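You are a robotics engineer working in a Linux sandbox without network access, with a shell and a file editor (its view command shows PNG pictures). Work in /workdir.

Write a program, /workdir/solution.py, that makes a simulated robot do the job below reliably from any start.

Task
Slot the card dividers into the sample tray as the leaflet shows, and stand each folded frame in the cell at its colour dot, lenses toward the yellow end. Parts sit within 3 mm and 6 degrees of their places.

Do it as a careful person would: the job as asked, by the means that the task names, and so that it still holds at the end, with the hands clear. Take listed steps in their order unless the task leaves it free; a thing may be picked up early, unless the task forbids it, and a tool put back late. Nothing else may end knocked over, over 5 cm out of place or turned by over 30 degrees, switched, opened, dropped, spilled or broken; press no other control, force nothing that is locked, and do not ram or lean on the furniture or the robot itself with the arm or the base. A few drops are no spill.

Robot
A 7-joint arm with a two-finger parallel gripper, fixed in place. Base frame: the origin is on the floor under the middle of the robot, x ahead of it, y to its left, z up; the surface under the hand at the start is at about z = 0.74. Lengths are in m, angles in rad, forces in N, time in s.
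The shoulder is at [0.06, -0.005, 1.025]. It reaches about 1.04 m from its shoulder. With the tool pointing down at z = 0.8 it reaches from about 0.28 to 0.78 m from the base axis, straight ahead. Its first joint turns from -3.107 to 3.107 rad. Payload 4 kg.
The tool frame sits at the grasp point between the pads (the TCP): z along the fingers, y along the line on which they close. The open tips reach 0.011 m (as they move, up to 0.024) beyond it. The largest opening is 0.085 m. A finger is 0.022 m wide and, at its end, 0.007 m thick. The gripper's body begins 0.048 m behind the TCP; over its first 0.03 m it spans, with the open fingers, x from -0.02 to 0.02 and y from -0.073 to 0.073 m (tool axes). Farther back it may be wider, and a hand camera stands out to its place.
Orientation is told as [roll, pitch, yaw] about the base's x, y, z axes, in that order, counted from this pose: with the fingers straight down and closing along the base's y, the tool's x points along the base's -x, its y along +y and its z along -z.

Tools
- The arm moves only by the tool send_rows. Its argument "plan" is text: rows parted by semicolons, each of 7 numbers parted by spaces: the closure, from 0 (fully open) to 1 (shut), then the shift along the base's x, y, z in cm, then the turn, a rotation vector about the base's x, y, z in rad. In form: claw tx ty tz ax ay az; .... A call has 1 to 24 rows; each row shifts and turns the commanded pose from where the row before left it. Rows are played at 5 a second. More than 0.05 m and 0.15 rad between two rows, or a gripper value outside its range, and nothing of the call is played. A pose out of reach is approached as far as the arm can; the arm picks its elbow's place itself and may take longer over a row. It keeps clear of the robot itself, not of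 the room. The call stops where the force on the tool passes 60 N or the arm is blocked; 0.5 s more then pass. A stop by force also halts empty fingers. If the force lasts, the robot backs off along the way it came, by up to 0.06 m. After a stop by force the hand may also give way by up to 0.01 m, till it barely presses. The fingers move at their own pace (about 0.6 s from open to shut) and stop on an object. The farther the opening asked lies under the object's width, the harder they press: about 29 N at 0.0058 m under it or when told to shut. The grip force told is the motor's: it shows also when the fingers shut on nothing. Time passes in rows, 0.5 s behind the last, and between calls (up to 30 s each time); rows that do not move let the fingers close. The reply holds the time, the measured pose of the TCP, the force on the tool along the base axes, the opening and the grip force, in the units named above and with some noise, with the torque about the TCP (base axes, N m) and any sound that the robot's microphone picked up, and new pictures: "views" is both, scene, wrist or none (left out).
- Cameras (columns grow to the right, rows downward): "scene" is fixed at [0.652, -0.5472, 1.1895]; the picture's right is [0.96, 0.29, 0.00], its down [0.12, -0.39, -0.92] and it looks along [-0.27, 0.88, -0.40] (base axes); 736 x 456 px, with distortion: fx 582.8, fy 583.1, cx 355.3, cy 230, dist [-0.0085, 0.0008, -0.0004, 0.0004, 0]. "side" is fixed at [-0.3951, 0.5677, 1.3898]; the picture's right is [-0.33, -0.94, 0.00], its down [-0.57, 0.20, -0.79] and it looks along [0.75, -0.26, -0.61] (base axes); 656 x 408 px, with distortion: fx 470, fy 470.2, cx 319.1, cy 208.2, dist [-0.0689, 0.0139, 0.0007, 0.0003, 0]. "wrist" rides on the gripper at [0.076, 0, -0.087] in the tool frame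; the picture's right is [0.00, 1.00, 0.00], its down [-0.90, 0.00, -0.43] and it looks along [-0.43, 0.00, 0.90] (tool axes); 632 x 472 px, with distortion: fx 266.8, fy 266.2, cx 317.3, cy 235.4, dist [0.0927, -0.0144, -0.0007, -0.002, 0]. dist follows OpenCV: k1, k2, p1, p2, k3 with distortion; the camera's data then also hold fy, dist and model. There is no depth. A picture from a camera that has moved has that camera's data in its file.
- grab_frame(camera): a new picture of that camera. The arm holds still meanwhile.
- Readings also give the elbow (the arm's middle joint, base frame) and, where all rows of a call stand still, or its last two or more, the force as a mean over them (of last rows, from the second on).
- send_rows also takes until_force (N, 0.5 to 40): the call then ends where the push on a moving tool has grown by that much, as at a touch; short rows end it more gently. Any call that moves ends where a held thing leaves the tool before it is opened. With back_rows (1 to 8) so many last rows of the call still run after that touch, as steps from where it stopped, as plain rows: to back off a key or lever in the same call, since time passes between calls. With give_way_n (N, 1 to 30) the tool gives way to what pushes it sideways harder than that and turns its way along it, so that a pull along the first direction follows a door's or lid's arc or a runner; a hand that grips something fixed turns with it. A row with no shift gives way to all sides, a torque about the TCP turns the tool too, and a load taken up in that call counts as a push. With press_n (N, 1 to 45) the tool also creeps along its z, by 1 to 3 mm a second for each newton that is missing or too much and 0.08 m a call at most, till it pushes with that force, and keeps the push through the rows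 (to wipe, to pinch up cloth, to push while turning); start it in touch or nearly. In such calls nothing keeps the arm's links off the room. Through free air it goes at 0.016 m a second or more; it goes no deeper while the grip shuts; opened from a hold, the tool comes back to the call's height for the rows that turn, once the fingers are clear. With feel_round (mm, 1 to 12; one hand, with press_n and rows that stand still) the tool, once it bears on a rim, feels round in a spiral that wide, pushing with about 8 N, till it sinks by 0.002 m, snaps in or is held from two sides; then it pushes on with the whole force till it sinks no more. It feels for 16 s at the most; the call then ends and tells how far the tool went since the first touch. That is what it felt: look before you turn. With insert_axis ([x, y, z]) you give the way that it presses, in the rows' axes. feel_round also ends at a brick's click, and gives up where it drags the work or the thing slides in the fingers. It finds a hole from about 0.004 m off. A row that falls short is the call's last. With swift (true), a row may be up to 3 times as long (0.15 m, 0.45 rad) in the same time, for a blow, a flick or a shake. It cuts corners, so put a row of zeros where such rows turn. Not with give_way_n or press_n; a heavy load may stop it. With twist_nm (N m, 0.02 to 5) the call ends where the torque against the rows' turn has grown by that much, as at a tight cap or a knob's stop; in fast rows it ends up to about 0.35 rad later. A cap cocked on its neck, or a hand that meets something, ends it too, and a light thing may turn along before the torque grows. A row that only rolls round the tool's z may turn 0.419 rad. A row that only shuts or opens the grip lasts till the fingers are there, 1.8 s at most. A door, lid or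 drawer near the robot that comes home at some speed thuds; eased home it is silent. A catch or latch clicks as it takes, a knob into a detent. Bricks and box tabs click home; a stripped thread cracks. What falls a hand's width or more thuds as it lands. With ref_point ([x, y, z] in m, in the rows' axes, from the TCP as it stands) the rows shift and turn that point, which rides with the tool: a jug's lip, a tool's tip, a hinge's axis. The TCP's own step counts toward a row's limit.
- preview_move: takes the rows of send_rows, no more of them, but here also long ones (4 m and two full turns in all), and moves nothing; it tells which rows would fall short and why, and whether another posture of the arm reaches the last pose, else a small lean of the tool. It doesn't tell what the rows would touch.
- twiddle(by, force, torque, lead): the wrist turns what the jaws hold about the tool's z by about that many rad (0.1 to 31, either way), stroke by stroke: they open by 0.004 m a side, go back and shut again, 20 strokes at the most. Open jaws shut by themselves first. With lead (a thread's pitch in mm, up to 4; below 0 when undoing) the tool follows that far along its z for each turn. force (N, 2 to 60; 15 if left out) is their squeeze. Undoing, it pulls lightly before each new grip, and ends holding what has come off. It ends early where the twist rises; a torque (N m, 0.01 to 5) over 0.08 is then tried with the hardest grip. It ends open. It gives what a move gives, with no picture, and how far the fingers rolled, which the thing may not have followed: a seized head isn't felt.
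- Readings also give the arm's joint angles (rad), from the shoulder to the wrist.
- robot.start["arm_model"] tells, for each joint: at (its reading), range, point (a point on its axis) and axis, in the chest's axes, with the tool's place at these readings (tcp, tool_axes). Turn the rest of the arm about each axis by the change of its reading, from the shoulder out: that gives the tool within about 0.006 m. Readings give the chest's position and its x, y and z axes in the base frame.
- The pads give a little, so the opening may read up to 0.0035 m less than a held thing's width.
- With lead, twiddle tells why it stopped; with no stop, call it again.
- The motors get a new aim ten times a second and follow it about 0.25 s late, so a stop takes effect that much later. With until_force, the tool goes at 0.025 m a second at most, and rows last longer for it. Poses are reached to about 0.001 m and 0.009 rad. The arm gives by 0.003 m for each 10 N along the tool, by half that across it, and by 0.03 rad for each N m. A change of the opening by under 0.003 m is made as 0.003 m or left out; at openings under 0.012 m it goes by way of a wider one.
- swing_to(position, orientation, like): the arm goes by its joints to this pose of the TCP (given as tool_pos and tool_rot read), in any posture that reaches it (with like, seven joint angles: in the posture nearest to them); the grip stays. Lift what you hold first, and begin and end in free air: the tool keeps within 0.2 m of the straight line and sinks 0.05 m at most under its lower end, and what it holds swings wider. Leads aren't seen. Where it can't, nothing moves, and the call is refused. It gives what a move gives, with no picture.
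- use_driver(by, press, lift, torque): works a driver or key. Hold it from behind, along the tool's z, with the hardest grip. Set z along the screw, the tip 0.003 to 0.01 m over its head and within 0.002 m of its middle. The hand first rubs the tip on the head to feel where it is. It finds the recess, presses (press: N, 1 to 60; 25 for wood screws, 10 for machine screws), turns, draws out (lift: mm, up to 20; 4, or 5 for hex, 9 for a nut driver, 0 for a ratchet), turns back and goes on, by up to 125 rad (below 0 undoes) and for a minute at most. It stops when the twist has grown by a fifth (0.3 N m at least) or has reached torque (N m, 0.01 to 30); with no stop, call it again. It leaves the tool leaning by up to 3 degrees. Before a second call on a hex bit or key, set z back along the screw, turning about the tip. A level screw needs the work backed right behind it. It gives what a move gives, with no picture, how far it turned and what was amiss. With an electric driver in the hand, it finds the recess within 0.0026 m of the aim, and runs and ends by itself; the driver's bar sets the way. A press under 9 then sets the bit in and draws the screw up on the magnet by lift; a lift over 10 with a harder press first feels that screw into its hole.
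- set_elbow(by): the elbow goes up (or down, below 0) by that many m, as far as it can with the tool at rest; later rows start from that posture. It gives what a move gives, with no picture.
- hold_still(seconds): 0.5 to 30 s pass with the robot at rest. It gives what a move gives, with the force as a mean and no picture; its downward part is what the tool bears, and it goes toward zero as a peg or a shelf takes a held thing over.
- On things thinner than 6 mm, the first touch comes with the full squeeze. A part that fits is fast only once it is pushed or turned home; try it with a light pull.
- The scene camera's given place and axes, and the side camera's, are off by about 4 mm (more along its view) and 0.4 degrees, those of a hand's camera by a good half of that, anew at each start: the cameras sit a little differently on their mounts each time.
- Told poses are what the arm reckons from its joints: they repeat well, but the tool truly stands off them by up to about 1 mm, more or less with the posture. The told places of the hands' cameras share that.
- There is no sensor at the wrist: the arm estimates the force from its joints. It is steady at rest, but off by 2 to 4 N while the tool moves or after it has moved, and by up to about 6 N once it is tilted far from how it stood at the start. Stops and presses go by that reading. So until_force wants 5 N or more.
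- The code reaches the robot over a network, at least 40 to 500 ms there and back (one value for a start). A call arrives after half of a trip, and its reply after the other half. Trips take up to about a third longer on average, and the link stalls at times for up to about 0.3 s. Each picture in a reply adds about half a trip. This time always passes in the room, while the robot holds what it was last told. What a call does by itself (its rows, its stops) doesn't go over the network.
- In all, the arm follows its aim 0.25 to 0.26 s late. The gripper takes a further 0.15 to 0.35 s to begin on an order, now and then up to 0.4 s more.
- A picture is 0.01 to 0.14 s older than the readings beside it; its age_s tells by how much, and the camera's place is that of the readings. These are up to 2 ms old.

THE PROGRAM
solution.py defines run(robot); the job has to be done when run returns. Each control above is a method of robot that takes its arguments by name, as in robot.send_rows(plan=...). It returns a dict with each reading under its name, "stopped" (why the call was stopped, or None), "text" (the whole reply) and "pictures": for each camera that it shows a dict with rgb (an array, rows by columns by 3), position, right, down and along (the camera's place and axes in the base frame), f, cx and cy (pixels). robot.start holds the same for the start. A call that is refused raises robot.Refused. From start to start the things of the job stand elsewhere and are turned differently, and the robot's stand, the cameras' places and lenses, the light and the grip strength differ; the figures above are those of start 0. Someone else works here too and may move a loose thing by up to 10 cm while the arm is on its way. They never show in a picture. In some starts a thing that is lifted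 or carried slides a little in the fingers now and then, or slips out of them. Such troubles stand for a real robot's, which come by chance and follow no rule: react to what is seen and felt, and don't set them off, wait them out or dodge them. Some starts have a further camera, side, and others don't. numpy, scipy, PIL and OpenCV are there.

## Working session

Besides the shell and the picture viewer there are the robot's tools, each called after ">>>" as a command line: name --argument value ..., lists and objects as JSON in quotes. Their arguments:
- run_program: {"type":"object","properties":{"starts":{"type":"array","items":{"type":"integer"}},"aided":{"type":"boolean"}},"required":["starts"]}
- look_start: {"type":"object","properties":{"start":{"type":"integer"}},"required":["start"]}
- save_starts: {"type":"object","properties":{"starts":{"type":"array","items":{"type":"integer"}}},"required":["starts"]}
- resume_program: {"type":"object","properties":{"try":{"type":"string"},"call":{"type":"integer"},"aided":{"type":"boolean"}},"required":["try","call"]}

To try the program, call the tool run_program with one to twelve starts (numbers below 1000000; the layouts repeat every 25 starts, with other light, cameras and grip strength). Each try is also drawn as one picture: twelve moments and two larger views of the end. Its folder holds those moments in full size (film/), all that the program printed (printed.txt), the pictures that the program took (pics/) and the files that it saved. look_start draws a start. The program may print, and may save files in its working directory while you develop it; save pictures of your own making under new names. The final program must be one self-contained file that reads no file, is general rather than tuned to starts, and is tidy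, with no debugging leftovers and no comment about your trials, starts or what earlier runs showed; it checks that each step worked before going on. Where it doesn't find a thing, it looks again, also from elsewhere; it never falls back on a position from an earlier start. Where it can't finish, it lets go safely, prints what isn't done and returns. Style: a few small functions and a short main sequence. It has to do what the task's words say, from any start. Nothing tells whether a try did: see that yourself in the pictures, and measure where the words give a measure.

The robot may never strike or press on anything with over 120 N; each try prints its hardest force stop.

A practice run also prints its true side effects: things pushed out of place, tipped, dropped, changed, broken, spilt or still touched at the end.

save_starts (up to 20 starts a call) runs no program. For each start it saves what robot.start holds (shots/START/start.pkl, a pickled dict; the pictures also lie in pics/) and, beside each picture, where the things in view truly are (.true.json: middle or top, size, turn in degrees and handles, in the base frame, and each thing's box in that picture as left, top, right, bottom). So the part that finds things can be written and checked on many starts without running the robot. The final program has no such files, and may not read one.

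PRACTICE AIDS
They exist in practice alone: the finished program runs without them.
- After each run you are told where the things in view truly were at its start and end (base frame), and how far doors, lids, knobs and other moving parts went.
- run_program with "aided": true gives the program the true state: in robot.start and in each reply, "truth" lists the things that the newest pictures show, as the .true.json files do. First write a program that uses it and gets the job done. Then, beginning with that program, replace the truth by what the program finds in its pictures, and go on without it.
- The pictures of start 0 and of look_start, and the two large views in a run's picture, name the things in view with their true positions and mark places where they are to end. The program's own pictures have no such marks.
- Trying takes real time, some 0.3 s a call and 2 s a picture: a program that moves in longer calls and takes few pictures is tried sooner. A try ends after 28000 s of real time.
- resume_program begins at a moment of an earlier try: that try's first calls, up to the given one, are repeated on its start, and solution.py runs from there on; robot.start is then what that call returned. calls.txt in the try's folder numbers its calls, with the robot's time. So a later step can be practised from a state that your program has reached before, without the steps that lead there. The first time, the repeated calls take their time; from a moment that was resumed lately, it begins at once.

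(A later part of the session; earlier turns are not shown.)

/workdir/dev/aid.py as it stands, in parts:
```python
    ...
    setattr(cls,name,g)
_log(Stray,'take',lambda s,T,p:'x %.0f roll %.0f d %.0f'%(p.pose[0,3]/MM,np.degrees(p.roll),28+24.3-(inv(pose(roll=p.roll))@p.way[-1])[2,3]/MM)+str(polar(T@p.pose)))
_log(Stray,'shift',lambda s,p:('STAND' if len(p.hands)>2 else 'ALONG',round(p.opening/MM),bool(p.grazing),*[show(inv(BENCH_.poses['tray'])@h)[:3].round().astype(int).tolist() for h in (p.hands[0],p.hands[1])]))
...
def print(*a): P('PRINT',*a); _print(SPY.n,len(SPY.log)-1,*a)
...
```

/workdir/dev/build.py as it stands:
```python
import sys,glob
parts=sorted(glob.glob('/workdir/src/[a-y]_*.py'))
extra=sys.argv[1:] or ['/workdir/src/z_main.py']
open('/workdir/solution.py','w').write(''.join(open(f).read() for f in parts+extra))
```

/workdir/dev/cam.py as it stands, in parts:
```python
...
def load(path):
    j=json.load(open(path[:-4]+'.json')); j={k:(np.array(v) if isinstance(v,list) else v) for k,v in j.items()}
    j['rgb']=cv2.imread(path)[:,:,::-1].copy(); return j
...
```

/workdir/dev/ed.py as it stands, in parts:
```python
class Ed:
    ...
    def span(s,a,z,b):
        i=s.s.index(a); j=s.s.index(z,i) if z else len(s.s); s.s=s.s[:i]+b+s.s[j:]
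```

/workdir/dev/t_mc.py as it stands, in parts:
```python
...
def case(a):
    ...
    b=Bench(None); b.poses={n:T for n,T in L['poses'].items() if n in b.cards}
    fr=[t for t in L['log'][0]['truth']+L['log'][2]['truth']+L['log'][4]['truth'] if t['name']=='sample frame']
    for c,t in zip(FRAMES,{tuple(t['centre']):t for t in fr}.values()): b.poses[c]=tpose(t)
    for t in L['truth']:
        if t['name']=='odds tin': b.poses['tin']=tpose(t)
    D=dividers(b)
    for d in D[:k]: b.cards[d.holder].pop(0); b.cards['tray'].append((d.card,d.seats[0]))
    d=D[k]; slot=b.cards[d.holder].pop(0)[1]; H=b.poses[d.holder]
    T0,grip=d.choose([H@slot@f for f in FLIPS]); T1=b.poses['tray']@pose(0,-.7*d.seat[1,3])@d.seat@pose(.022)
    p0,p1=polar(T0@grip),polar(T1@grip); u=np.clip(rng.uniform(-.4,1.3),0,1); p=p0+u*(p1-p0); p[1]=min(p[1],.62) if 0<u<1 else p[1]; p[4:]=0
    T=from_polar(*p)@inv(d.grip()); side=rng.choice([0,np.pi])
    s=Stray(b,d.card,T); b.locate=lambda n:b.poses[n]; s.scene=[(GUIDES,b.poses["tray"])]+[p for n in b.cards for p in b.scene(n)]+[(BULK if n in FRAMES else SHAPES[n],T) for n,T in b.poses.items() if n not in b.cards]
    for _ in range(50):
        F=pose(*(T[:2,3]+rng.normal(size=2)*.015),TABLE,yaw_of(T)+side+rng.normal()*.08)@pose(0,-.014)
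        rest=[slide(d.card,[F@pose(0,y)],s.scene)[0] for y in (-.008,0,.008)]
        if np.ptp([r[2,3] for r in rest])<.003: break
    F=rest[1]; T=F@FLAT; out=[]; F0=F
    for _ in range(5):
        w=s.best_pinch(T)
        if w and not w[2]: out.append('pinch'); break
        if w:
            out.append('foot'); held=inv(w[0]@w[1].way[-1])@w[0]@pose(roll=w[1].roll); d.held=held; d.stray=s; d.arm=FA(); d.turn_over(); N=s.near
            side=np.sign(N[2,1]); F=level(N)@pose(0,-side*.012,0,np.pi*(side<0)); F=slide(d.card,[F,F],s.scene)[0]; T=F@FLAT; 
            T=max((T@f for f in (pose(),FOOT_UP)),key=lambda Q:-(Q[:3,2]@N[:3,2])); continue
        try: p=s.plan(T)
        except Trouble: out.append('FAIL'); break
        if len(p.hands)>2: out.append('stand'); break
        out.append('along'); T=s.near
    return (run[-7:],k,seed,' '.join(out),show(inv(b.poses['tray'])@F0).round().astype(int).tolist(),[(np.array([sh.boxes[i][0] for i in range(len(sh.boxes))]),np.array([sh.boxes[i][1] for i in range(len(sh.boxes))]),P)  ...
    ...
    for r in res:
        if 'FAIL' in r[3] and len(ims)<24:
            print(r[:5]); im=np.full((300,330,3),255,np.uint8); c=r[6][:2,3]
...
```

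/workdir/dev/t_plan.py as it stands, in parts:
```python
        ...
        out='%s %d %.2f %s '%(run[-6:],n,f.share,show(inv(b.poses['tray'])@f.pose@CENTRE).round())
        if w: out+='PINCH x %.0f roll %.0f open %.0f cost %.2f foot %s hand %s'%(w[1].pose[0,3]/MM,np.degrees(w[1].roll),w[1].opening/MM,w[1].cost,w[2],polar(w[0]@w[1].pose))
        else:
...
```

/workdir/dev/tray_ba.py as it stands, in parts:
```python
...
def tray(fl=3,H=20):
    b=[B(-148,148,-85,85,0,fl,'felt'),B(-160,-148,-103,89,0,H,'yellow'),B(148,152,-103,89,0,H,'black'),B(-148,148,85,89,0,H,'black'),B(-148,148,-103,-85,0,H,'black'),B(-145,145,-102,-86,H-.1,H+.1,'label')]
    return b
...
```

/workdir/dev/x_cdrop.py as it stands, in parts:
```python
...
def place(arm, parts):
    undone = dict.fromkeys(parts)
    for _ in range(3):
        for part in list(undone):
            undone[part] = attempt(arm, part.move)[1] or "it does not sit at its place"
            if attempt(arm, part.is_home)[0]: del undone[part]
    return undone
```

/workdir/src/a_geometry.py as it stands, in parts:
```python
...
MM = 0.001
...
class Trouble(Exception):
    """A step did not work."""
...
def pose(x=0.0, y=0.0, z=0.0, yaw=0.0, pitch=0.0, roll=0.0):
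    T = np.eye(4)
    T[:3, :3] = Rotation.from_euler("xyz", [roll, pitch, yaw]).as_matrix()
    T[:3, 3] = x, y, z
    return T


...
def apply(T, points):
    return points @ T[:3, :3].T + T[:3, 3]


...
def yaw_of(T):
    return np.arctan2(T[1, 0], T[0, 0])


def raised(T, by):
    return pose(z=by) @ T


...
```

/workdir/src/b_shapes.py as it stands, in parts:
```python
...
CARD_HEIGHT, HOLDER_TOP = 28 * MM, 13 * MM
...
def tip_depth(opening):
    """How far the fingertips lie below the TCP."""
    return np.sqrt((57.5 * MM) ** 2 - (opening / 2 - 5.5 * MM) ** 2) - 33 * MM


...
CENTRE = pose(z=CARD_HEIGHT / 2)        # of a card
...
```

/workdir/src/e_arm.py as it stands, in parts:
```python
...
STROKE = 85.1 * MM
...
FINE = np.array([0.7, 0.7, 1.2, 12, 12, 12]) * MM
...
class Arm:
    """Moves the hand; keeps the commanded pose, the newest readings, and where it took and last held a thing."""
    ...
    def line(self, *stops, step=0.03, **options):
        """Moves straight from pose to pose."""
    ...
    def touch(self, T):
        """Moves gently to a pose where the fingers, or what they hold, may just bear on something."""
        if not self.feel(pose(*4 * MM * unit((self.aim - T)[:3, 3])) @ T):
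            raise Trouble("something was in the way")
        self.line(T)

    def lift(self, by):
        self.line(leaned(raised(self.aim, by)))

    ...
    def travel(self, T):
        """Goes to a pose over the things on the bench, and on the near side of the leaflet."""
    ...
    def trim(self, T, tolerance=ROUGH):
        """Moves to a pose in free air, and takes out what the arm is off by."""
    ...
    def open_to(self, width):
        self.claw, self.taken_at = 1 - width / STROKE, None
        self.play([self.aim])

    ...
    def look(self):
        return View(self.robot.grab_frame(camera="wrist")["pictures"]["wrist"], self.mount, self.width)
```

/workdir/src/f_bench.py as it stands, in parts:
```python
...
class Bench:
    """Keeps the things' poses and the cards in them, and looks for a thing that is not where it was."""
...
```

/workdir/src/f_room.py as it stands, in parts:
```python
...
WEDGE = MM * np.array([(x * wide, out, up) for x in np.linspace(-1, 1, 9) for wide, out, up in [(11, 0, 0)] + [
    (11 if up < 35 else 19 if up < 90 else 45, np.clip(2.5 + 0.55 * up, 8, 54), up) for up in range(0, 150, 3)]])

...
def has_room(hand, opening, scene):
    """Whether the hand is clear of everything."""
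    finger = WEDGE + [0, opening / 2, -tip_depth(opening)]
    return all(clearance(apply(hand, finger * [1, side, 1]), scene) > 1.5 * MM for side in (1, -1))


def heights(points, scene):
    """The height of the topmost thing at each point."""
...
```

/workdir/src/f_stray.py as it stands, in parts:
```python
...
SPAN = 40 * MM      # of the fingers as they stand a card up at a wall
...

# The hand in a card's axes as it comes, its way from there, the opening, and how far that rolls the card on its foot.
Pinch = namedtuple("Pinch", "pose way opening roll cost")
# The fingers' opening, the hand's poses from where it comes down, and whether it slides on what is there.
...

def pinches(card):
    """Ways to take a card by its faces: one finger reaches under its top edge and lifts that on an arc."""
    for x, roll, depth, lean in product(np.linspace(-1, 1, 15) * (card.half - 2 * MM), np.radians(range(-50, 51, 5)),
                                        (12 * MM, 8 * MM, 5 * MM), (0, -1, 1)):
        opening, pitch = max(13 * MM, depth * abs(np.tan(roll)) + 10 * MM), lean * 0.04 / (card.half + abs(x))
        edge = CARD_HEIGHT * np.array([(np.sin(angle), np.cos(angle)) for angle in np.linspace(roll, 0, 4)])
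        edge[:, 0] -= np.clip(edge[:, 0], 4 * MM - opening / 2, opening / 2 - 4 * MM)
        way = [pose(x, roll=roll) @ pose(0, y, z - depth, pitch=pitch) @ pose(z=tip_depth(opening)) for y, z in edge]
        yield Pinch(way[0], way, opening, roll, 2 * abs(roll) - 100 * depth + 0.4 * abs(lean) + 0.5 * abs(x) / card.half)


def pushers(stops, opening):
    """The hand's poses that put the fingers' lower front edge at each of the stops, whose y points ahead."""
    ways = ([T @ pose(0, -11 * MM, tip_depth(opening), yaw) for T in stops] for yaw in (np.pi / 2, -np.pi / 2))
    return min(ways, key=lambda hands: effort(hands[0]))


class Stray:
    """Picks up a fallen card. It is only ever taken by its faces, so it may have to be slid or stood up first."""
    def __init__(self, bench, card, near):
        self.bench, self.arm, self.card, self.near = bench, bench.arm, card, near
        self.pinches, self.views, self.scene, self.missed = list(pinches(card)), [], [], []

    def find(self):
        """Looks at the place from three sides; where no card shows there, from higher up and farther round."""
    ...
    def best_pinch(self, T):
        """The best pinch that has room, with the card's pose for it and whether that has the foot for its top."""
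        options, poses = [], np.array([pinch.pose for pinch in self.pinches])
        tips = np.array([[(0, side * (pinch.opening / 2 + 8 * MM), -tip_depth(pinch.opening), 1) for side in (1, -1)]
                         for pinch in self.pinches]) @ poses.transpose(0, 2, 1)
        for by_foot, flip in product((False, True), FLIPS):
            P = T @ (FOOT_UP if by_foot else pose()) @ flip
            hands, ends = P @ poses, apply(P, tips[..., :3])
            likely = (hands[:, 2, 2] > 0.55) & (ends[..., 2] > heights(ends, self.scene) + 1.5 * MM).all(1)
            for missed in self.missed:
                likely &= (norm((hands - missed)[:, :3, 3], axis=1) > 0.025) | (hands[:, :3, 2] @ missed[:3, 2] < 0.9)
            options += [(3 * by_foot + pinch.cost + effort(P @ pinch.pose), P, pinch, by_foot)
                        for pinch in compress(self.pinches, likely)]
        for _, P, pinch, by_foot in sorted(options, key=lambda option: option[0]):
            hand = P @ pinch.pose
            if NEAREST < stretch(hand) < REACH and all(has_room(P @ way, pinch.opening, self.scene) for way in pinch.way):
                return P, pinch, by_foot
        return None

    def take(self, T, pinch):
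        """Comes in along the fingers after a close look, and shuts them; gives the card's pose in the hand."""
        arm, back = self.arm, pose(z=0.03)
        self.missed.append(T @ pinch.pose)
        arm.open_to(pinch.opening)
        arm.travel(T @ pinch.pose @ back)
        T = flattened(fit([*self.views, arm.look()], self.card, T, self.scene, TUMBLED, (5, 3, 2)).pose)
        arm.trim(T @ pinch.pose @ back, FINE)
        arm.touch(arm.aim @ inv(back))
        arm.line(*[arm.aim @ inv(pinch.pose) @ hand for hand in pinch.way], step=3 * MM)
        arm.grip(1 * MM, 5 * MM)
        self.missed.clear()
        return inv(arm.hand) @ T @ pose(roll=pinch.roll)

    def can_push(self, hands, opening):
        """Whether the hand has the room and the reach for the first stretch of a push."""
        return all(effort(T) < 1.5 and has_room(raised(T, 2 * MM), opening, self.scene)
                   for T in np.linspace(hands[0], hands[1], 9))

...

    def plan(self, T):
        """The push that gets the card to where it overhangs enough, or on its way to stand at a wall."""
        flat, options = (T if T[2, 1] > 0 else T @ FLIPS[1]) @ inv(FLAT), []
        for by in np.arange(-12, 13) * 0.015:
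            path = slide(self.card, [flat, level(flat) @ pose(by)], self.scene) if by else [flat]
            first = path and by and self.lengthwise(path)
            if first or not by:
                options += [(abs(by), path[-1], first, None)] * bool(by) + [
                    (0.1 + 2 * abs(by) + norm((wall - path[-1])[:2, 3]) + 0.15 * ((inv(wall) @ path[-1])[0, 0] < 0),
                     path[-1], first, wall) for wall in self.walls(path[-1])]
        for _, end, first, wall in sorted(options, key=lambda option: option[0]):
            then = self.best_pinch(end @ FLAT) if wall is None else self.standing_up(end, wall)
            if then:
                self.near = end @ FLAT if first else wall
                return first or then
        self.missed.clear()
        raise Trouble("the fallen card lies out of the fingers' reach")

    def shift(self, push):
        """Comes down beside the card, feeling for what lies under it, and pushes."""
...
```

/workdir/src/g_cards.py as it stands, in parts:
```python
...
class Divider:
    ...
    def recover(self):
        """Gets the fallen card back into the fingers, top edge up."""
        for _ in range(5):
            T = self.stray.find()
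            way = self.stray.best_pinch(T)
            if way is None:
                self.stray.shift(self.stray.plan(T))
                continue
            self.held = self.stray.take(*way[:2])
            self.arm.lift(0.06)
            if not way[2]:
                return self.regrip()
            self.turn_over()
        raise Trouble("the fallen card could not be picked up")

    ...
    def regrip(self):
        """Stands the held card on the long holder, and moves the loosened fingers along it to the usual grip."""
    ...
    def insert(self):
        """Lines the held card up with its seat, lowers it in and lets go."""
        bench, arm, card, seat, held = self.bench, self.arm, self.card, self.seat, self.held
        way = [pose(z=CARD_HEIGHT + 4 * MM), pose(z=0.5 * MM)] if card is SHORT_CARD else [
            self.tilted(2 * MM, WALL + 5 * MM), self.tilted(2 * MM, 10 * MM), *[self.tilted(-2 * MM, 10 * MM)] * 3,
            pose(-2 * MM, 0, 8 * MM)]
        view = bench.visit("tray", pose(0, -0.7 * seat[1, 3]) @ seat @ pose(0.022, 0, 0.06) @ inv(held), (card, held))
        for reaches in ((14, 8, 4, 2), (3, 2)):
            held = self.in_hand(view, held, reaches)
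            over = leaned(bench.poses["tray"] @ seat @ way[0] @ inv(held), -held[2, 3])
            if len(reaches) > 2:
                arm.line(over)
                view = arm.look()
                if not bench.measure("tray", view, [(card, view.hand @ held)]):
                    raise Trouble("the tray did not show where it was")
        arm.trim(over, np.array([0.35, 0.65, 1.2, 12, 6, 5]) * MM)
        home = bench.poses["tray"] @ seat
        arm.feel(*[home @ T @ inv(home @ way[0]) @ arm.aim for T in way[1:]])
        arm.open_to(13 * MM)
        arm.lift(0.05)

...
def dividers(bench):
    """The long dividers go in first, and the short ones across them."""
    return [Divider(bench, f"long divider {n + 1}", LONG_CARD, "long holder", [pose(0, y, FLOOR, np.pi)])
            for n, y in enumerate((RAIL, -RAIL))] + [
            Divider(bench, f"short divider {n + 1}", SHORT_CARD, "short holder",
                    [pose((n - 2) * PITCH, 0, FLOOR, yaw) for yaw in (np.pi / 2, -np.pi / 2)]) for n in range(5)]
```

```bash
cd /workdir; cat > dev/x_scoop.py <<'EOF'

# tries ways of scooping a lying card (practice only)
RUN, K, NEAR = '031_start5', 2, (-94, 0, -85)
def _run(robot):
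    L = pickle.load(open(f'/workdir/runs/{RUN}/log.pkl', 'rb'))
    arm = Arm(robot); bench = Bench(arm); arm.mount = L['mount']; bench.poses = dict(L['poses']); arm.claw = 1 - arm.width / STROKE
    D = dividers(bench)
    for d in D[:K]: bench.cards[d.holder].pop(0); bench.cards['tray'].append((d.card, d.seats[0]))
    d = D[K]; bench.cards[d.holder].pop(0)
    s = Stray(bench, d.card, bench.poses['tray'] @ pose(NEAR[0] * MM, NEAR[1] * MM, 0, np.radians(NEAR[2])))
    T = s.find(); T0, p, _ = s.best_pinch(T); sg = np.sign(p.roll); back = pose(z=0.03); T = T0
    for mode, r, x, depth in [('scoop', 35, 50, 8), ('scoop', 40, -50, 8), ('shut', 35, 50, 8), ('shut', 40, -50, 8), ('scoop', 45, 50, 8), ('shut', 45, -50, 8), ('scoop', 45, 0, 8), ('scoop', 35, -50, 5), ('shut', 35, 50, 5), ('scoop', 45, -50, 12), ('shut', 45, 50, 12)]:
        roll = sg * np.radians(r); x *= MM; depth *= MM
        opening = depth * abs(np.tan(roll)) + 10 * MM if mode == 'scoop' else 56 * MM * abs(np.sin(roll)) + 8 * MM
        def hand(a, slack):
            y = 28 * MM * np.sin(a); y -= np.clip(y, slack - opening / 2, opening / 2 - slack)
            return pose(x, roll=roll) @ pose(0, y, 28 * MM * np.cos(a) - depth + tip_depth(opening))
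        entry = hand(roll, 4 * MM)
        arm.open_to(opening); arm.travel(T @ entry @ back); arm.look()
        def true():
            return min((t for t in SPY.now if 'short card' in t['name']), key=lambda t: norm(t['centre'] - T[:3, 3]))
        t = true(); C = T @ CENTRE; T = pose(*t['centre'], np.radians((t['yaw'] - np.degrees(yaw_of(C)) + 90) % 180 - 90)) @ pose(*-C[:3, 3]) @ T
        if abs(t['tilt'] - 90) > 3 or abs(t['centre'][2] - .773) > .003: print('fell', t); return
        arm.trim(T @ entry @ back, FINE); arm.touch(arm.aim @ inv(back)); start = arm.aim
        def tell():
            arm.look(); t = true(); return (apply(inv(T), np.array(t['centre'])) / MM).round(1), t['tilt']
        out = []
        if mode == 'scoop':
            arm.line(*[start @ inv(entry) @ hand(a, MM) for a in np.linspace(roll, 0, 4)], step=3 * MM); out.append(tell())
        arm.open_to(0); out.append(tell()); w = arm.width
        print(mode, r, x / MM, depth / MM, 'w %.1f' % (w / MM), *out, arm.readings['contact_force'])
        if w > MM:
            arm.line(arm.aim @ pose(z=2 * MM)); arm.open_to(13 * MM)
        arm.line(arm.aim @ back); arm.lift(0.03)
EOF
python3 dev/build.py src/z_main.py dev/aid.py dev/x_scoop.py; grep -E "^17[3-7] " runs/031_start5/calls.txt
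```

```text
173 377.4 s send_rows
174 380.8 s send_rows
175 383.0 s send_rows
176 384.5 s send_rows
177 385.7 s send_rows
```

>>> resume_program --try "031_start5" --call 183 --aided true

```text
start 5: the program ran to its end; ended at 441 s after 22 calls; force stops 0; side effects: none; picture: runs/035_start5/film.png
truly, at the start (base frame, m): sample tray middle [0.377, 0.348, 0.75], turned -43.0 degrees; long card divider middle [0.283, 0.193, 0.758], turned -42.0 degrees; long card divider middle [0.309, 0.221, 0.758], turned -42.0 degrees; short card divider middle [0.167, 0.656, 0.758], turned 12.0 degrees; short card divider middle [0.175, 0.62, 0.758], turned 12.0 degrees; short card divider middle [0.183, 0.585, 0.758], turned 12.0 degrees; short card divider middle [0.19, 0.55, 0.758], turned 12.0 degrees; short card divider middle [0.198, 0.515, 0.758], turned 12.0 degrees; sample frame middle [0.713, 0.354, 0.761], turned 44.0 degrees; sample frame middle [0.469, 0.089, 0.761], turned -130.0 degrees; sample frame middle [0.765, 0.052, 0.761], turned -126.0 degrees; sample frame middle [0.65, 0.138, 0.761], turned 120.0 degrees; sample frame middle [0.563, 0.218, 0.761], turned 47.0 degrees; sample frame middle [0.527, 0.036, 0.761], turned -121.0 degrees; left temple middle [0.542, 0.03, 0.766], turned to 8.0 degrees (shut 8.0, open 90.0); right temple middle [0.53, 0.03, 0.766], turned to 0.0 degrees (shut 0.0, open 90.0)
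truly, at the end (base frame, m): sample tray middle [0.388, 0.339, 0.75], turned -43.0 degrees; long card divider middle [0.445, 0.396, 0.758], turned -43.0 degrees; long card divider middle [0.344, 0.287, 0.758], turned -43.0 degrees; short card divider middle [0.325, 0.407, 0.766], turned 50.0 degrees; short card divider middle [0.175, 0.62, 0.758], turned 12.0 degrees; short card divider middle [0.183, 0.585, 0.758], turned 12.0 degrees; short card divider middle [0.19, 0.55, 0.758], turned 12.0 degrees; short card divider middle [0.198, 0.515, 0.758], turned 12.0 degrees; sample frame middle [0.713, 0.354, 0.761], turned 44.0 degrees; sample frame middle [0.469, 0.089, 0.761], turned -130.0 degrees; sample frame middle [0.765, 0.052, 0.761], turned -126.0 degrees; sample frame middle [0.65, 0.138, 0.761], turned 120.0 degrees; sample frame middle [0.563, 0.218, 0.761], turned 47.0 degrees; sample frame middle [0.527, 0.036, 0.761], turned -121.0 degrees; long divider holder middle [0.295, 0.206, 0.746], turned -42.0 degrees; left temple middle [0.55, 0.226, 0.766], turned to 8.0 degrees (shut 8.0, open 90.0)
truly, parts that move: left temple turns from 8 (shut) to 90 (open) degrees: 8 at the start, 8 to 8 on the way, 8 at the end; right temple turns from 0 (shut) to 90 (open) degrees: 0 at the start, 0 to 0 on the way, 0 at the end
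6 2 FOUND 0.76 414 [-94   0  34 -90   0 -85]  [ 0.37  0.95 -0.17] yaw -0.4 tilt 90/90
17 5 scoop 35 50.0 8.0 w 0.0 (array([-1.,  1., 12.]), 54) (array([-1.7,  7. , 11.4]), 5) [-1.1, -2.1, -0.7]
22 6 fell {'name': 'short card divider', 'centre': [0.325, 0.407, 0.766], 'size': [0.168, 0.002, 0.028], 'yaw': 50.0, 'tilt': 5, 'foot_top_z': [0.746, 0.786]}
again [] dots False pics 7 calls 22 time 440.6
```

```bash
cd /workdir; python3 - <<'EOF'
s=open('dev/x_scoop.py').read()
s=s.replace("""        roll = sg * np.radians(r);""","""        tray = bench.poses['tray']; u = np.sign((inv(tray) @ T)[0, 2])
        H = pushers([tray @ pose(x0 * MM, 0, 29 * MM, -u * np.pi / 2) for x0 in (-99.4 - u * 45, -99.4 - u * 10)], SPAN)
        arm.open_to(SPAN); arm.travel(raised(H[0], .02)); arm.line(*H, step=.01); arm.lift(.02)
        T = tray @ pose((-99.4 + u * 4) * MM, 0, 33 * MM) @ inv(tray) @ pose(*(tray[:3, 3] - (T @ CENTRE)[:3, 3])) @ T
        roll = sg * np.radians(r);""")
open('dev/x_scoop.py','w').write(s)
EOF
python3 dev/build.py src/z_main.py dev/aid.py dev/x_scoop.py
```

```text
(no output)
```

>>> resume_program --try "031_start5" --call 183 --aided true

```text
start 5: the program ran to its end; ended at 465 s after 30 calls; force stops 0; side effects: none; picture: runs/036_start5/film.png
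truly, at the start (base frame, m): sample tray middle [0.377, 0.348, 0.75], turned -43.0 degrees; long card divider middle [0.283, 0.193, 0.758], turned -42.0 degrees; long card divider middle [0.309, 0.221, 0.758], turned -42.0 degrees; short card divider middle [0.167, 0.656, 0.758], turned 12.0 degrees; short card divider middle [0.175, 0.62, 0.758], turned 12.0 degrees; short card divider middle [0.183, 0.585, 0.758], turned 12.0 degrees; short card divider middle [0.19, 0.55, 0.758], turned 12.0 degrees; short card divider middle [0.198, 0.515, 0.758], turned 12.0 degrees; sample frame middle [0.713, 0.354, 0.761], turned 44.0 degrees; sample frame middle [0.469, 0.089, 0.761], turned -130.0 degrees; sample frame middle [0.765, 0.052, 0.761], turned -126.0 degrees; sample frame middle [0.65, 0.138, 0.761], turned 120.0 degrees; sample frame middle [0.563, 0.218, 0.761], turned 47.0 degrees; sample frame middle [0.527, 0.036, 0.761], turned -121.0 degrees; left temple middle [0.542, 0.03, 0.766], turned to 8.0 degrees (shut 8.0, open 90.0); right temple middle [0.53, 0.03, 0.766], turned to 0.0 degrees (shut 0.0, open 90.0)
truly, at the end (base frame, m): sample tray middle [0.388, 0.339, 0.75], turned -43.0 degrees; long card divider middle [0.445, 0.396, 0.758], turned -43.0 degrees; long card divider middle [0.344, 0.287, 0.758], turned -43.0 degrees; short card divider middle [0.323, 0.408, 0.772], turned 53.0 degrees; short card divider middle [0.175, 0.62, 0.758], turned 12.0 degrees; short card divider middle [0.183, 0.585, 0.758], turned 12.0 degrees; short card divider middle [0.19, 0.55, 0.758], turned 12.0 degrees; short card divider middle [0.198, 0.515, 0.758], turned 12.0 degrees; sample frame middle [0.713, 0.354, 0.761], turned 44.0 degrees; sample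 frame middle [0.469, 0.089, 0.761], turned -130.0 degrees; sample frame middle [0.765, 0.052, 0.761], turned -126.0 degrees; sample frame middle [0.65, 0.138, 0.761], turned 120.0 degrees; sample frame middle [0.563, 0.218, 0.761], turned 47.0 degrees; sample frame middle [0.527, 0.036, 0.761], turned -121.0 degrees; long divider holder middle [0.295, 0.206, 0.746], turned -42.0 degrees; left temple middle [0.55, 0.226, 0.766], turned to 8.0 degrees (shut 8.0, open 90.0)
truly, parts that move: left temple turns from 8 (shut) to 90 (open) degrees: 8 at the start, 8 to 8 on the way, 8 at the end; right temple turns from 0 (shut) to 90 (open) degrees: 0 at the start, 0 to 0 on the way, 0 at the end
6 2 FOUND 0.82 446 [-94   0  34 -90   0 -85]  [0.52 0.91 0.08] yaw -0.4 tilt 90/90
21 5 scoop 35 50.0 8.0 w 0.0 (array([-0.3, -3. , 11.2]), 56) (array([-0.7,  1. ,  8.4]), 22) [-1.5, -1.8, -1.0]
30 6 fell {'name': 'short card divider', 'centre': [0.323, 0.408, 0.772], 'size': [0.168, 0.002, 0.028], 'yaw': 53.0, 'tilt': 22, 'foot_top_z': [0.759, 0.786]}
TILTED short card divider [0.323, 0.408, 0.772] 53.0 22 [0.759, 0.786]
again [] dots False pics 7 calls 30 time 464.4
```

```bash
cd /workdir/dev; cat > /tmp/e1.py <<'EOF'
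from ed import Ed
with Ed('src/f_stray.py') as r:
    r('''# The hand in a card's axes as it comes, its way from there, the opening, and how far that rolls the card on its foot.
Pinch = namedtuple("Pinch", "pose way opening roll cost")''','''# The hand in a card's axes, the opening to come with, and how far shutting rolls the card about its foot.
Pinch = namedtuple("Pinch", "pose opening roll cost")''')
    r.span('def pinches(card)','def pushers','''def pinches(card, steep):
    """Ways to take a card by its faces, over its top edge. A steep finger lifts that surely only near the middle."""
    for along, roll, depth, lean in product(np.linspace(-1, 1, 15), np.radians(range(-50, 51, 5)),
                                            np.array([12, 9, 6, 4]) * MM, (0, -1, 1)):
        if steep or abs(roll) < np.radians(max(36, 52 - 20 * abs(along))):
            x, opening = along * (card.half - 2 * MM), max(13 * MM, 2 * CARD_HEIGHT * abs(np.sin(roll)) + 7 * MM)
            tips = pose(z=CARD_HEIGHT * np.cos(roll) - depth, pitch=lean * 0.04 / (card.half + abs(x)))
            yield Pinch(pose(x, roll=roll) @ tips @ pose(z=tip_depth(opening)), opening, roll,
                        2 * abs(roll) - 100 * depth + 0.4 * abs(lean) + 0.5 * abs(along))


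''')
    r('list(pinches(card)), [], [], []','[], [], [], []')
    r('''all(has_room(P @ way, pinch.opening, self.scene) for way in pinch.way):''','''all(
                    has_room(hand, opening, self.scene) for opening in (pinch.opening, pinch.opening / 2, 2 * MM)):''')
    r('''        arm.line(*[arm.aim @ inv(pinch.pose) @ hand for hand in pinch.way], step=3 * MM)
''','')
    r('''(pinch.opening / 2 + 8 * MM)''','''(pinch.opening / 2 + 7 * MM)''')
    r('''heights(ends, self.scene) + 1.5 * MM''','''heights(ends, self.scene) + MM''')
    r('''np.arange(-12, 13) * 0.015''','''np.arange(-15, 16) * 0.012''')
    r('''        self.missed.clear()
        raise Trouble("the fallen card lies out of the fingers' reach")
''','''        return None

    def next_move(self, T):
        """A pinch, or else a push that leads to one; a steep pinch is the last resort."""
        for steep in (False, True):
            self.pinches = list(pinches(self.card, steep))
            move = self.best_pinch(T) or self.best_push(T)
            if move:
                return move
        self.missed.clear()
        raise Trouble("the fallen card lies out of the fingers' reach")
''')
    r('def plan(self, T)','def best_push(self, T)')
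    r('''or on its way to stand at a wall."""''','''or on its way to stand at a wall; or none."""''')
    r('''has_room(raised(T, 2 * MM), opening''','''has_room(raised(T, 1.5 * MM), opening''')
with Ed('src/f_room.py') as r:
    r('scene) > 1.5 * MM for side','scene) > MM for side')
    r('np.clip(2.5 + 0.55 * up, 8, 54)','np.clip(2.5 + 0.55 * up, 7, 54)')
with Ed('src/g_cards.py') as r:
    r.span('''            T = self.stray.find()
''','''                return self.regrip()''','''            move = self.stray.next_move(self.stray.find())
            if isinstance(move, Push):
                self.stray.shift(move)
                continue
            T, pinch, by_foot = move
            self.held = self.stray.take(T, pinch)
            self.arm.lift(0.06)
            if not by_foot:
''')
with Ed('dev/t_mc.py') as r:
    r('''        w=s.best_pinch(T)
        if w and not w[2]: out.append('pinch'); break
        if w:
''','''        try: p=w=s.next_move(T)
        except Trouble: out.append('FAIL'); break
        if len(s.pinches)>3700: out.append('STEEP')
        if isinstance(p,Push): w=None
        if w and not w[2]: out.append('pinch'); break
        if w:
''')
    r('''        try: p=s.plan(T)
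        except Trouble: out.append('FAIL'); break
''','')
    r('w[1].way[-1]','w[1].pose')
    r("if 'FAIL' in r[3] and","if ('FAIL' in r[3] or 'STEEP' in r[3]) and")
with Ed('dev/aid.py') as r:
    r("28+24.3-(inv(pose(roll=p.roll))@p.way[-1])[2,3]/MM","28*np.cos(p.roll)+(tip_depth(p.opening)-(inv(pose(roll=p.roll))@p.pose)[2,3])/MM")
EOF
PYTHONPATH=. python3 /tmp/e1.py; time python3 t_mc.py 0; python3 t_mc.py 1
```

```text
Counter({'pinch': 33, 'foot pinch': 7, 'along pinch': 4, 'along foot pinch': 3, 'along stand': 3, 'STEEP pinch': 2, 'FAIL': 2, 'stand': 1, 'STEEP foot pinch': 1})
Counter({'pinch': 69, 'along pinch': 27, 'along foot pinch': 23, 'foot pinch': 10, 'FAIL': 6, 'along stand': 3, 'stand': 2})
('_start5', 1, 7001, 'STEEP pinch', [-4, -17, 13, 0, 3, 2])
('_start6', 1, 8001, 'FAIL', [-10, -135, 1, 0, 0, 1])
('_start8', 2, 10002, 'FAIL', [-187, 17, 1, 0, 0, -94])
('start16', 1, 13001, 'STEEP pinch', [66, -147, 14, 0, 0, -176])
('start16', 5, 13005, 'FAIL', [-191, -9, 14, 0, 9, 123])
('start21', 1, 15001, 'FAIL', [-18, -53, 14, 0, 3, 8])
('start23', 1, 19001, 'STEEP foot pinch', [-8, -28, 13, 0, -3, 180])
('start25', 3, 21003, 'FAIL', [-196, 21, 1, 0, 0, -90])
('start32', 4, 23004, 'FAIL', [-195, -18, 1, 0, 0, 97])
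('_start2', 2, 25002, 'FAIL', [-191, -36, 1, 0, 0, 91])
('_start4', 4, 27004, 'FAIL', [-155, 15, 21, 0, 0, 103])
Counter({'pinch': 21, 'foot pinch': 16, 'along pinch': 6, 'along foot pinch': 4, 'stand': 3, 'STEEP along STEEP pinch': 2, 'STEEP pinch': 1, 'along stand': 1, 'STEEP foot pinch': 1, 'FAIL': 1})
Counter({'pinch': 81, 'along pinch': 25, 'along foot pinch': 15, 'foot pinch': 14, 'STEEP along STEEP pinch': 1, 'STEEP pinch': 1, 'along stand': 1, 'stand': 1, 'STEEP along STEEP foot pinch': 1})
('start12', 1, 2008, 'STEEP pinch', [-6, -25, 13, 0, 3, 0])
('start14', 3, 4010, 'STEEP along STEEP pinch', [-269, -131, 33, 0, 0, 106])
('_start5', 0, 7007, 'STEEP along STEEP pinch', [68, -157, 14, 0, 0, 2])
('start15', 1, 12008, 'STEEP along STEEP pinch', [-69, -189, 14, 0, 0, 2])
('start21', 6, 15013, 'STEEP pinch', [-66, -9, 21, 0, -11, -91])
('start32', 0, 23007, 'STEEP foot pinch', [135, -230, 14, 0, 0, 30])
('_start2', 4, 25011, 'STEEP along STEEP foot pinch', [-307, -36, 14, 0, 0, -91])
('_start3', 1, 26008, 'FAIL', [27, -222, 14, 0, 0, 11])
real	2m16.727s
user	4m24.061s
sys	0m2.804s
```

```bash
cd /workdir; sed -i 's/pose(0.022, 0, 0.06)/pose(0.035, 0, 0.06)/' src/g_cards.py dev/x_cdrop.py; sed -i 's/pose(.022)/pose(.035)/' dev/t_mc.py; grep -c "0.035, 0, 0.06" src/g_cards.py; sed -i 's/for _ in range(3):/for _ in range(4):/' dev/x_cdrop.py; python3 dev/build.py src/z_main.py dev/aid.py dev/x_cdrop.py
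```

```text
1
```

>>> run_program --starts '[5,8,19]' --aided true

```text
start 5: the program ran to its end; ended at 799 s after 405 calls; force stops 0; side effects: none; picture: runs/037_start5/film.png
truly, at the start (base frame, m): sample tray middle [0.377, 0.348, 0.75], turned -43.0 degrees; long card divider middle [0.283, 0.193, 0.758], turned -42.0 degrees; long card divider middle [0.309, 0.221, 0.758], turned -42.0 degrees; short card divider middle [0.167, 0.656, 0.758], turned 12.0 degrees; short card divider middle [0.175, 0.62, 0.758], turned 12.0 degrees; short card divider middle [0.183, 0.585, 0.758], turned 12.0 degrees; short card divider middle [0.19, 0.55, 0.758], turned 12.0 degrees; short card divider middle [0.198, 0.515, 0.758], turned 12.0 degrees; sample frame middle [0.713, 0.354, 0.761], turned 44.0 degrees; sample frame middle [0.469, 0.089, 0.761], turned -130.0 degrees; sample frame middle [0.765, 0.052, 0.761], turned -126.0 degrees; sample frame middle [0.65, 0.138, 0.761], turned 120.0 degrees; sample frame middle [0.563, 0.218, 0.761], turned 47.0 degrees; sample frame middle [0.527, 0.036, 0.761], turned -121.0 degrees; left temple middle [0.542, 0.03, 0.766], turned to 8.0 degrees (shut 8.0, open 90.0); right temple middle [0.53, 0.03, 0.766], turned to 0.0 degrees (shut 0.0, open 90.0)
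truly, at the end (base frame, m): sample tray middle [0.377, 0.348, 0.75], turned -43.0 degrees; long card divider middle [0.435, 0.404, 0.758], turned -43.0 degrees; long card divider middle [0.334, 0.296, 0.758], turned -43.0 degrees; short card divider middle [0.457, 0.282, 0.758], turned 47.0 degrees; short card divider middle [0.42, 0.316, 0.758], turned 47.0 degrees; short card divider middle [0.384, 0.35, 0.758], turned 47.0 degrees; short card divider middle [0.348, 0.384, 0.758], turned 47.0 degrees; short card divider middle [0.312, 0.418, 0.758], turned 47.0 degrees; sample frame middle [0.713, 0.354, 0.761], turned 44.0 degrees; sample frame middle [0.469, 0.089, 0.761], turned -130.0 degrees; sample frame middle [0.765, 0.052, 0.761], turned -126.0 degrees; sample frame middle [0.65, 0.138, 0.761], turned 120.0 degrees; sample frame middle [0.563, 0.218, 0.761], turned 47.0 degrees; sample frame middle [0.527, 0.036, 0.761], turned -121.0 degrees; left temple middle [0.55, 0.226, 0.766], turned to 8.0 degrees (shut 8.0, open 90.0); right temple middle [0.562, 0.225, 0.766], turned to 0.0 degrees (shut 0.0, open 90.0)
truly, parts that move: left temple turns from 8 (shut) to 90 (open) degrees: 8 at the start, 8 to 8 on the way, 8 at the end; right temple turns from 0 (shut) to 90 (open) degrees: 0 at the start, 0 to 0 on the way, 0 at the end
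38 14 TROUBLE insert DROP long divider 1
47 18 FOUND 0.98 663 [  12 -177   27    0    0 -179]  [ 0.27 -0.64 -0.38] yaw 0.5 tilt 0/0
47 18 TAKE x 0 roll 0 d 12[ 0.79  0.3   0.79 -1.53  0.   -0.  ]
80 23 HOME long divider 1 True
89 25 TROUBLE insert DROP long divider 2
98 29 FOUND 0.97 609 [  -2 -138   29    0    0 -179]  [ 0.02 -0.42 -1.85] yaw 0.1 tilt 0/0
98 29 TAKE x 0 roll 0 d 12[ 0.83  0.34  0.8  -1.57 -0.    0.01]
127 34 HOME long divider 2 True
136 36 TROUBLE insert it slipped out of the fingers
145 40 FOUND 0.81 502 [-291   19   34   90    0 -146]  [ 0.29 -0.59 -0.24] yaw 0.1 tilt 90/90
145 40 TAKE x -59 roll 35 d 12[ 1.25  0.57  0.79 -1.41  0.   -0.96]
154 41 TURN_OVER 
165 44 FOUND 0.80 448 [-92   1  34 -90   0 -96]  [-0.08  1.16 -0.6 ] yaw -0.1 tilt 90/90
165 44 TAKE x 0 roll 35 d 12[ 0.99  0.48  0.79 -0.27 -0.   -0.96]
201 49 HOME short divider 1 True
212 51 TROUBLE insert DROP short divider 2
221 55 FOUND 0.96 416 [-108  -47   46    0    0 -101]  [-0.24  0.44 -0.45] yaw 0.4 tilt 0/0
221 55 TAKE x 0 roll 0 d 12[ 1.07  0.44  0.81 -0.45 -0.    0.01]
255 60 HOME short divider 2 True
267 62 TROUBLE insert DROP short divider 3
276 66 FOUND 0.74 386 [-78 -48  28 -90 -14 -99]  [-0.73  0.52 -0.18] yaw 0.1 tilt 90/88
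276 66 TAKE x 47 roll 35 d 12[ 1.01  0.39  0.8  -0.34 -0.25 -0.96]
305 71 HOME short divider 3 True
316 73 TROUBLE insert DROP short divider 4
325 77 FOUND 0.78 358 [ -94  -37   32   66  -14 -113]  [-0.04 -0.79 -0.75] yaw 0.0 tilt 67/62
325 77 TAKE x 23 roll -15 d 12[ 1.09  0.45  0.8  -0.67 -0.24  0.89]
356 82 HOME short divider 4 True
366 84 TROUBLE insert DROP short divider 5
375 88 FOUND 0.75 440 [ 82 -32  24 -90 -13 -93]  [ 0.03  0.18 -0.74] yaw 0.2 tilt 90/89
375 88 TAKE x 70 roll 35 d 12[ 0.59  0.39  0.8   0.18 -0.22 -0.96]
405 93 HOME short divider 5 True
again ['long divider 1', 'long divider 2', 'short divider 1', 'short divider 2', 'short divider 3', 'short divider 4', 'short divider 5'] dots True pics 94 calls 405 time 798.4

start 8: the program ran to its end; ended at 776 s after 402 calls; force stops 0; side effects: none; picture: runs/037_start8/film.png
truly, at the start (base frame, m): sample tray middle [0.534, 0.312, 0.75], turned -44.0 degrees; long card divider middle [0.38, 0.175, 0.758], turned -41.0 degrees; long card divider middle [0.404, 0.204, 0.758], turned -41.0 degrees; short card divider middle [0.287, 0.585, 0.758], turned 38.0 degrees; short card divider middle [0.309, 0.557, 0.758], turned 38.0 degrees; short card divider middle [0.331, 0.528, 0.758], turned 38.0 degrees; short card divider middle [0.353, 0.5, 0.758], turned 38.0 degrees; short card divider middle [0.375, 0.472, 0.758], turned 38.0 degrees; sample frame middle [0.83, 0.153, 0.761], turned -145.0 degrees; sample frame middle [0.589, 0.085, 0.761], turned 48.0 degrees; sample frame middle [0.88, 0.06, 0.761], turned -12.0 degrees; sample frame middle [0.778, -0.12, 0.761], turned 38.0 degrees; sample frame middle [0.713, 0.18, 0.761], turned -111.0 degrees; sample frame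 middle [0.705, -0.001, 0.761], turned -179.0 degrees; steel test ball middle [0.269, 0.37, 0.752], turned -51.0 degrees; odds tin middle [0.269, 0.37, 0.749], turned -51.0 degrees
truly, at the end (base frame, m): sample tray middle [0.535, 0.312, 0.75], turned -44.0 degrees; long card divider middle [0.594, 0.367, 0.758], turned -44.0 degrees; long card divider middle [0.49, 0.261, 0.758], turned -44.0 degrees; short card divider middle [0.613, 0.245, 0.758], turned 46.0 degrees; short card divider middle [0.577, 0.28, 0.758], turned 46.0 degrees; short card divider middle [0.542, 0.314, 0.758], turned 46.0 degrees; short card divider middle [0.506, 0.349, 0.758], turned 46.0 degrees; short card divider middle [0.471, 0.383, 0.758], turned 46.0 degrees; sample frame middle [0.83, 0.153, 0.761], turned -145.0 degrees; sample frame middle [0.589, 0.085, 0.761], turned 48.0 degrees; sample frame middle [0.88, 0.06, 0.761], turned -12.0 degrees; sample frame middle [0.778, -0.12, 0.761], turned 38.0 degrees; sample frame middle [0.713, 0.18, 0.761], turned -111.0 degrees; sample frame middle [0.705, -0.001, 0.761], turned -179.0 degrees; right temple middle [0.717, 0.175, 0.766], turned to 0.0 degrees (shut 0.0, open 90.0); left temple middle [0.728, 0.178, 0.766], turned to 8.0 degrees (shut 8.0, open 90.0)
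truly, parts that move: left temple turns from 8 (shut) to 90 (open) degrees: 8 at the start, 8 to 8 on the way, 8 at the end; right temple turns from 0 (shut) to 90 (open) degrees: 0 at the start, 0 to 0 on the way, 0 at the end
38 14 TROUBLE insert DROP long divider 1
47 18 FOUND 0.91 564 [ -18 -215   20   -2    0 -177]  [ 0.52 -0.56 -2.17] yaw -0.2 tilt 2/6
47 18 TAKE x 0 roll 0 d 12[ 0.5   0.36  0.79 -1.21 -0.   -0.04]
77 23 HOME long divider 1 True
86 25 TROUBLE insert DROP long divider 2
95 29 FOUND 0.98 929 [ -20 -193   15  -90    0 -176]  [-0.08  0.79  0.26] yaw 0.2 tilt 90/90
95 29 SHIFT ('ALONG', 12, True, [-183, -205, 37], [-143, -202, 37])
108 32 FOUND 0.98 957 [  15 -192   15   90    0    4]  [ 1.22 -1.12  0.21] yaw 0.2 tilt 90/90
108 32 TAKE x -145 roll 35 d 9[ 0.13  0.46  0.78 -0.83  0.   -0.96]
136 37 HOME long divider 2 True
147 39 TROUBLE insert DROP short divider 1
156 43 FOUND 0.97 480 [-224  -34   28    0    0  -98]  [-0.45  0.25 -0.75] yaw 0.5 tilt 0/0
156 43 TAKE x 0 roll 0 d 12[ 0.98  0.54  0.79 -0.33  0.    0.  ]
183 48 HOME short divider 1 True
194 50 TROUBLE insert DROP short divider 2
203 54 FOUND 0.75 432 [-64 -32  24 -90 -13 -91]  [-0.02  0.01  0.73] yaw 0.6 tilt 90/90
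203 54 TAKE x 0 roll 35 d 12[ 0.66  0.54  0.78  0.12 -0.23 -0.96]
232 59 HOME short divider 2 True
242 61 TROUBLE insert DROP short divider 3
251 65 FOUND 0.95 345 [-301    7   20    0    0  -98]  [-0.57  0.12 -1.57] yaw 0.7 tilt 0/0
251 65 TAKE x 0 roll 0 d 12[ 1.1   0.59  0.79 -0.45 -0.   -0.  ]
280 70 HOME short divider 3 True
291 72 TROUBLE insert DROP short divider 4
300 76 FOUND 0.77 452 [ 49 -29  23 -90 -12 -90]  [-0.14  0.1   0.43] yaw 0.5 tilt 90/90
300 76 TAKE x 0 roll 40 d 12[ 0.47  0.57  0.78  0.33 -0.22 -0.87]
334 81 HOME short divider 4 True
343 83 TROUBLE insert DROP short divider 5
352 87 FOUND 0.59 301 [-348  -34   31  118   -3  -98]  [ 0.83 -8.85 -4.7 ] yaw 0.0 tilt 118/13
352 87 TAKE x 0 roll 10 d 12[ 1.17  0.56  0.79 -0.5  -0.06 -0.91]
361 88 TROUBLE recover/take/grip the fingers missed it
370 92 FOUND 0.94 562 [-344  -33   24    0   -4  -98]  [-0.51  0.72  0.11] yaw -0.4 tilt 4/4
370 92 TAKE x 0 roll 0 d 12[ 1.19  0.57  0.79 -0.54 -0.07 -0.  ]
402 97 HOME short divider 5 True
again ['long divider 1', 'long divider 2', 'short divider 1', 'short divider 2', 'short divider 3', 'short divider 4', 'short divider 5', 'short divider 5'] dots True pics 98 calls 402 time 775.8

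start 19: the program ran to its end; ended at 691 s after 304 calls; force stops 0; side effects: none; picture: runs/037_start19/film.png
truly, at the start (base frame, m): sample tray middle [0.587, 0.464, 0.75], turned -54.0 degrees; long card divider middle [0.433, 0.307, 0.758], turned -38.0 degrees; long card divider middle [0.457, 0.337, 0.758], turned -38.0 degrees; short card divider middle [0.255, 0.672, 0.758], turned 43.0 degrees; short card divider middle [0.28, 0.646, 0.758], turned 43.0 degrees; short card divider middle [0.304, 0.62, 0.758], turned 43.0 degrees; short card divider middle [0.329, 0.593, 0.758], turned 43.0 degrees; short card divider middle [0.354, 0.567, 0.758], turned 43.0 degrees; sample frame middle [0.744, 0.315, 0.761], turned -122.0 degrees; sample frame middle [0.629, 0.189, 0.761], turned 46.0 degrees; sample frame middle [0.892, 0.14, 0.761], turned -24.0 degrees; sample frame middle [0.746, -0.006, 0.761], turned -35.0 degrees; sample frame middle [0.779, 0.247, 0.761], turned 36.0 degrees; sample frame middle [0.68, 0.128, 0.761], turned 67.0 degrees; left temple middle [0.616, 0.197, 0.766], turned to 8.0 degrees (shut 8.0, open 90.0); long divider holder middle [0.445, 0.322, 0.746], turned -38.0 degrees
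truly, at the end (base frame, m): sample tray middle [0.587, 0.464, 0.75], turned -54.0 degrees; long card divider middle [0.655, 0.508, 0.758], turned 126.0 degrees; long card divider middle [0.535, 0.421, 0.758], turned -54.0 degrees; short card divider middle [0.256, 0.671, 0.758], turned 43.0 degrees; short card divider middle [0.28, 0.645, 0.758], turned 43.0 degrees; short card divider middle [0.305, 0.618, 0.758], turned 43.0 degrees; short card divider middle [0.305, 0.568, 0.754], turned 54.0 degrees; short card divider middle [0.537, 0.545, 0.758], turned 36.0 degrees; sample frame middle [0.744, 0.315, 0.761], turned -122.0 degrees; sample frame middle [0.629, 0.189, 0.761], turned 46.0 degrees; sample frame middle [0.892, 0.14, 0.761], turned -24.0 degrees; sample frame middle [0.746, -0.006, 0.761], turned -35.0 degrees; sample frame middle [0.779, 0.247, 0.761], turned 36.0 degrees; sample frame middle [0.68, 0.128, 0.761], turned 67.0 degrees; long divider holder middle [0.444, 0.32, 0.746], turned -39.0 degrees; leaflet middle [0.818, 0.594, 0.873], turned -41.0 degrees
truly, parts that move: left temple turns from 8 (shut) to 90 (open) degrees: 8 at the start, 8 to 8 on the way, 8 at the end; right temple turns from 0 (shut) to 90 (open) degrees: 0 at the start, 0 to 0 on the way, 0 at the end
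38 14 TROUBLE insert DROP long divider 1
47 18 FOUND 0.95 605 [ -39 -227   31  -90    0 -171]  [-11.8   17.32   8.09] yaw -0.2 tilt 90/90
47 18 TAKE x -145 roll -35 d 12[1.13 0.5  0.79 1.23 0.   0.96]
57 19 TROUBLE recover/take/grip the fingers missed it
67 23 FOUND 0.97 1002 [ -26 -234   16  -90    0 -171]  [-0.05  1.58 -0.55] yaw -0.3 tilt 90/90
67 23 TAKE x -128 roll -35 d 6[ 1.08  0.48  0.78  1.16 -0.08  0.97]
99 28 HOME long divider 1 True
111 30 TROUBLE insert DROP long divider 2
120 34 FOUND 0.71 553 [-30 -36  15  90  -4 180]  [ 0.02 -1.15 -0.33] yaw 0.2 tilt 90/90
120 34 SHIFT ('ALONG', 12, True, [133, -37, 28], [116, -37, 28])
133 37 FOUND 0.73 574 [-42 -37  16  90  -4 180]  [ 0.08 -0.63  0.4 ] yaw 0.2 tilt 90/90
133 37 TAKE x -142 roll -35 d 12[0.99 0.7  0.78 1.32 0.15 0.97]
142 38 TURN_OVER 
153 41 FOUND 0.81 767 [ 5 -1 29 90 -4 98]  [ 0.32 -1.24  0.44] yaw -0.6 tilt 90/89
153 41 TAKE x 62 roll 35 d 12[ 0.68  0.65  0.78  0.08  0.07 -0.96]
184 46 HOME long divider 2 True
193 48 TROUBLE insert DROP short divider 1
202 52 FOUND 0.99 374 [-224 -135   19    5    0  -83]  [-0.17 -1.3  -1.02] yaw -0.2 tilt 5/1
202 52 TAKE x 0 roll 0 d 12[ 1.09  0.64  0.79 -0.34 -0.01  0.09]
231 57 HOME short divider 1 True
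241 59 TROUBLE insert DROP short divider 2
250 63 FOUND 0.86 576 [-271 -149   16   90    0  -83]  [-0.17 -1.53  0.06] yaw 0.1 tilt 90/90
250 63 SHIFT ('ALONG', 12, True, [-282, -52, 38], [-279, -81, 38])
263 66 FOUND 0.90 693 [-268 -176   15   90    0  -83]  [-0.14 -1.1   0.33] yaw -0.0 tilt 90/90
263 66 TAKE x 87 roll -35 d 7[ 1.28  0.56  0.78 -0.33  0.14  0.97]
272 67 TROUBLE recover/take/grip the fingers missed it
282 71 FOUND 0.97 771 [-261 -176   15   90    0  -78]  [-0.74 -1.17 -0.24] yaw 0.1 tilt 90/90
282 71 TAKE x 77 roll -50 d 5[ 1.24  0.55  0.78 -0.56 -0.18  0.71]
290 72 TROUBLE recover/take/grip the fingers missed it
300 76 FOUND 0.96 757 [-253 -175   15   90    0  -71]  [-0.37 -1.49  0.32] yaw -0.4 tilt 90/90
300 76 TROUBLE recover the fallen card lies out of the fingers' reach
304 77 UNDONE short divider 2 the fallen card lies out of the fingers' reach
TILTED short card divider [0.305, 0.568, 0.754] 54.0 90 [0.753, 0.755]
again ['long divider 1', 'long divider 1', 'long divider 2', 'short divider 1', 'short divider 2', 'short divider 2', 'short divider 2'] dots True pics 78 calls 304 time 690.3
```

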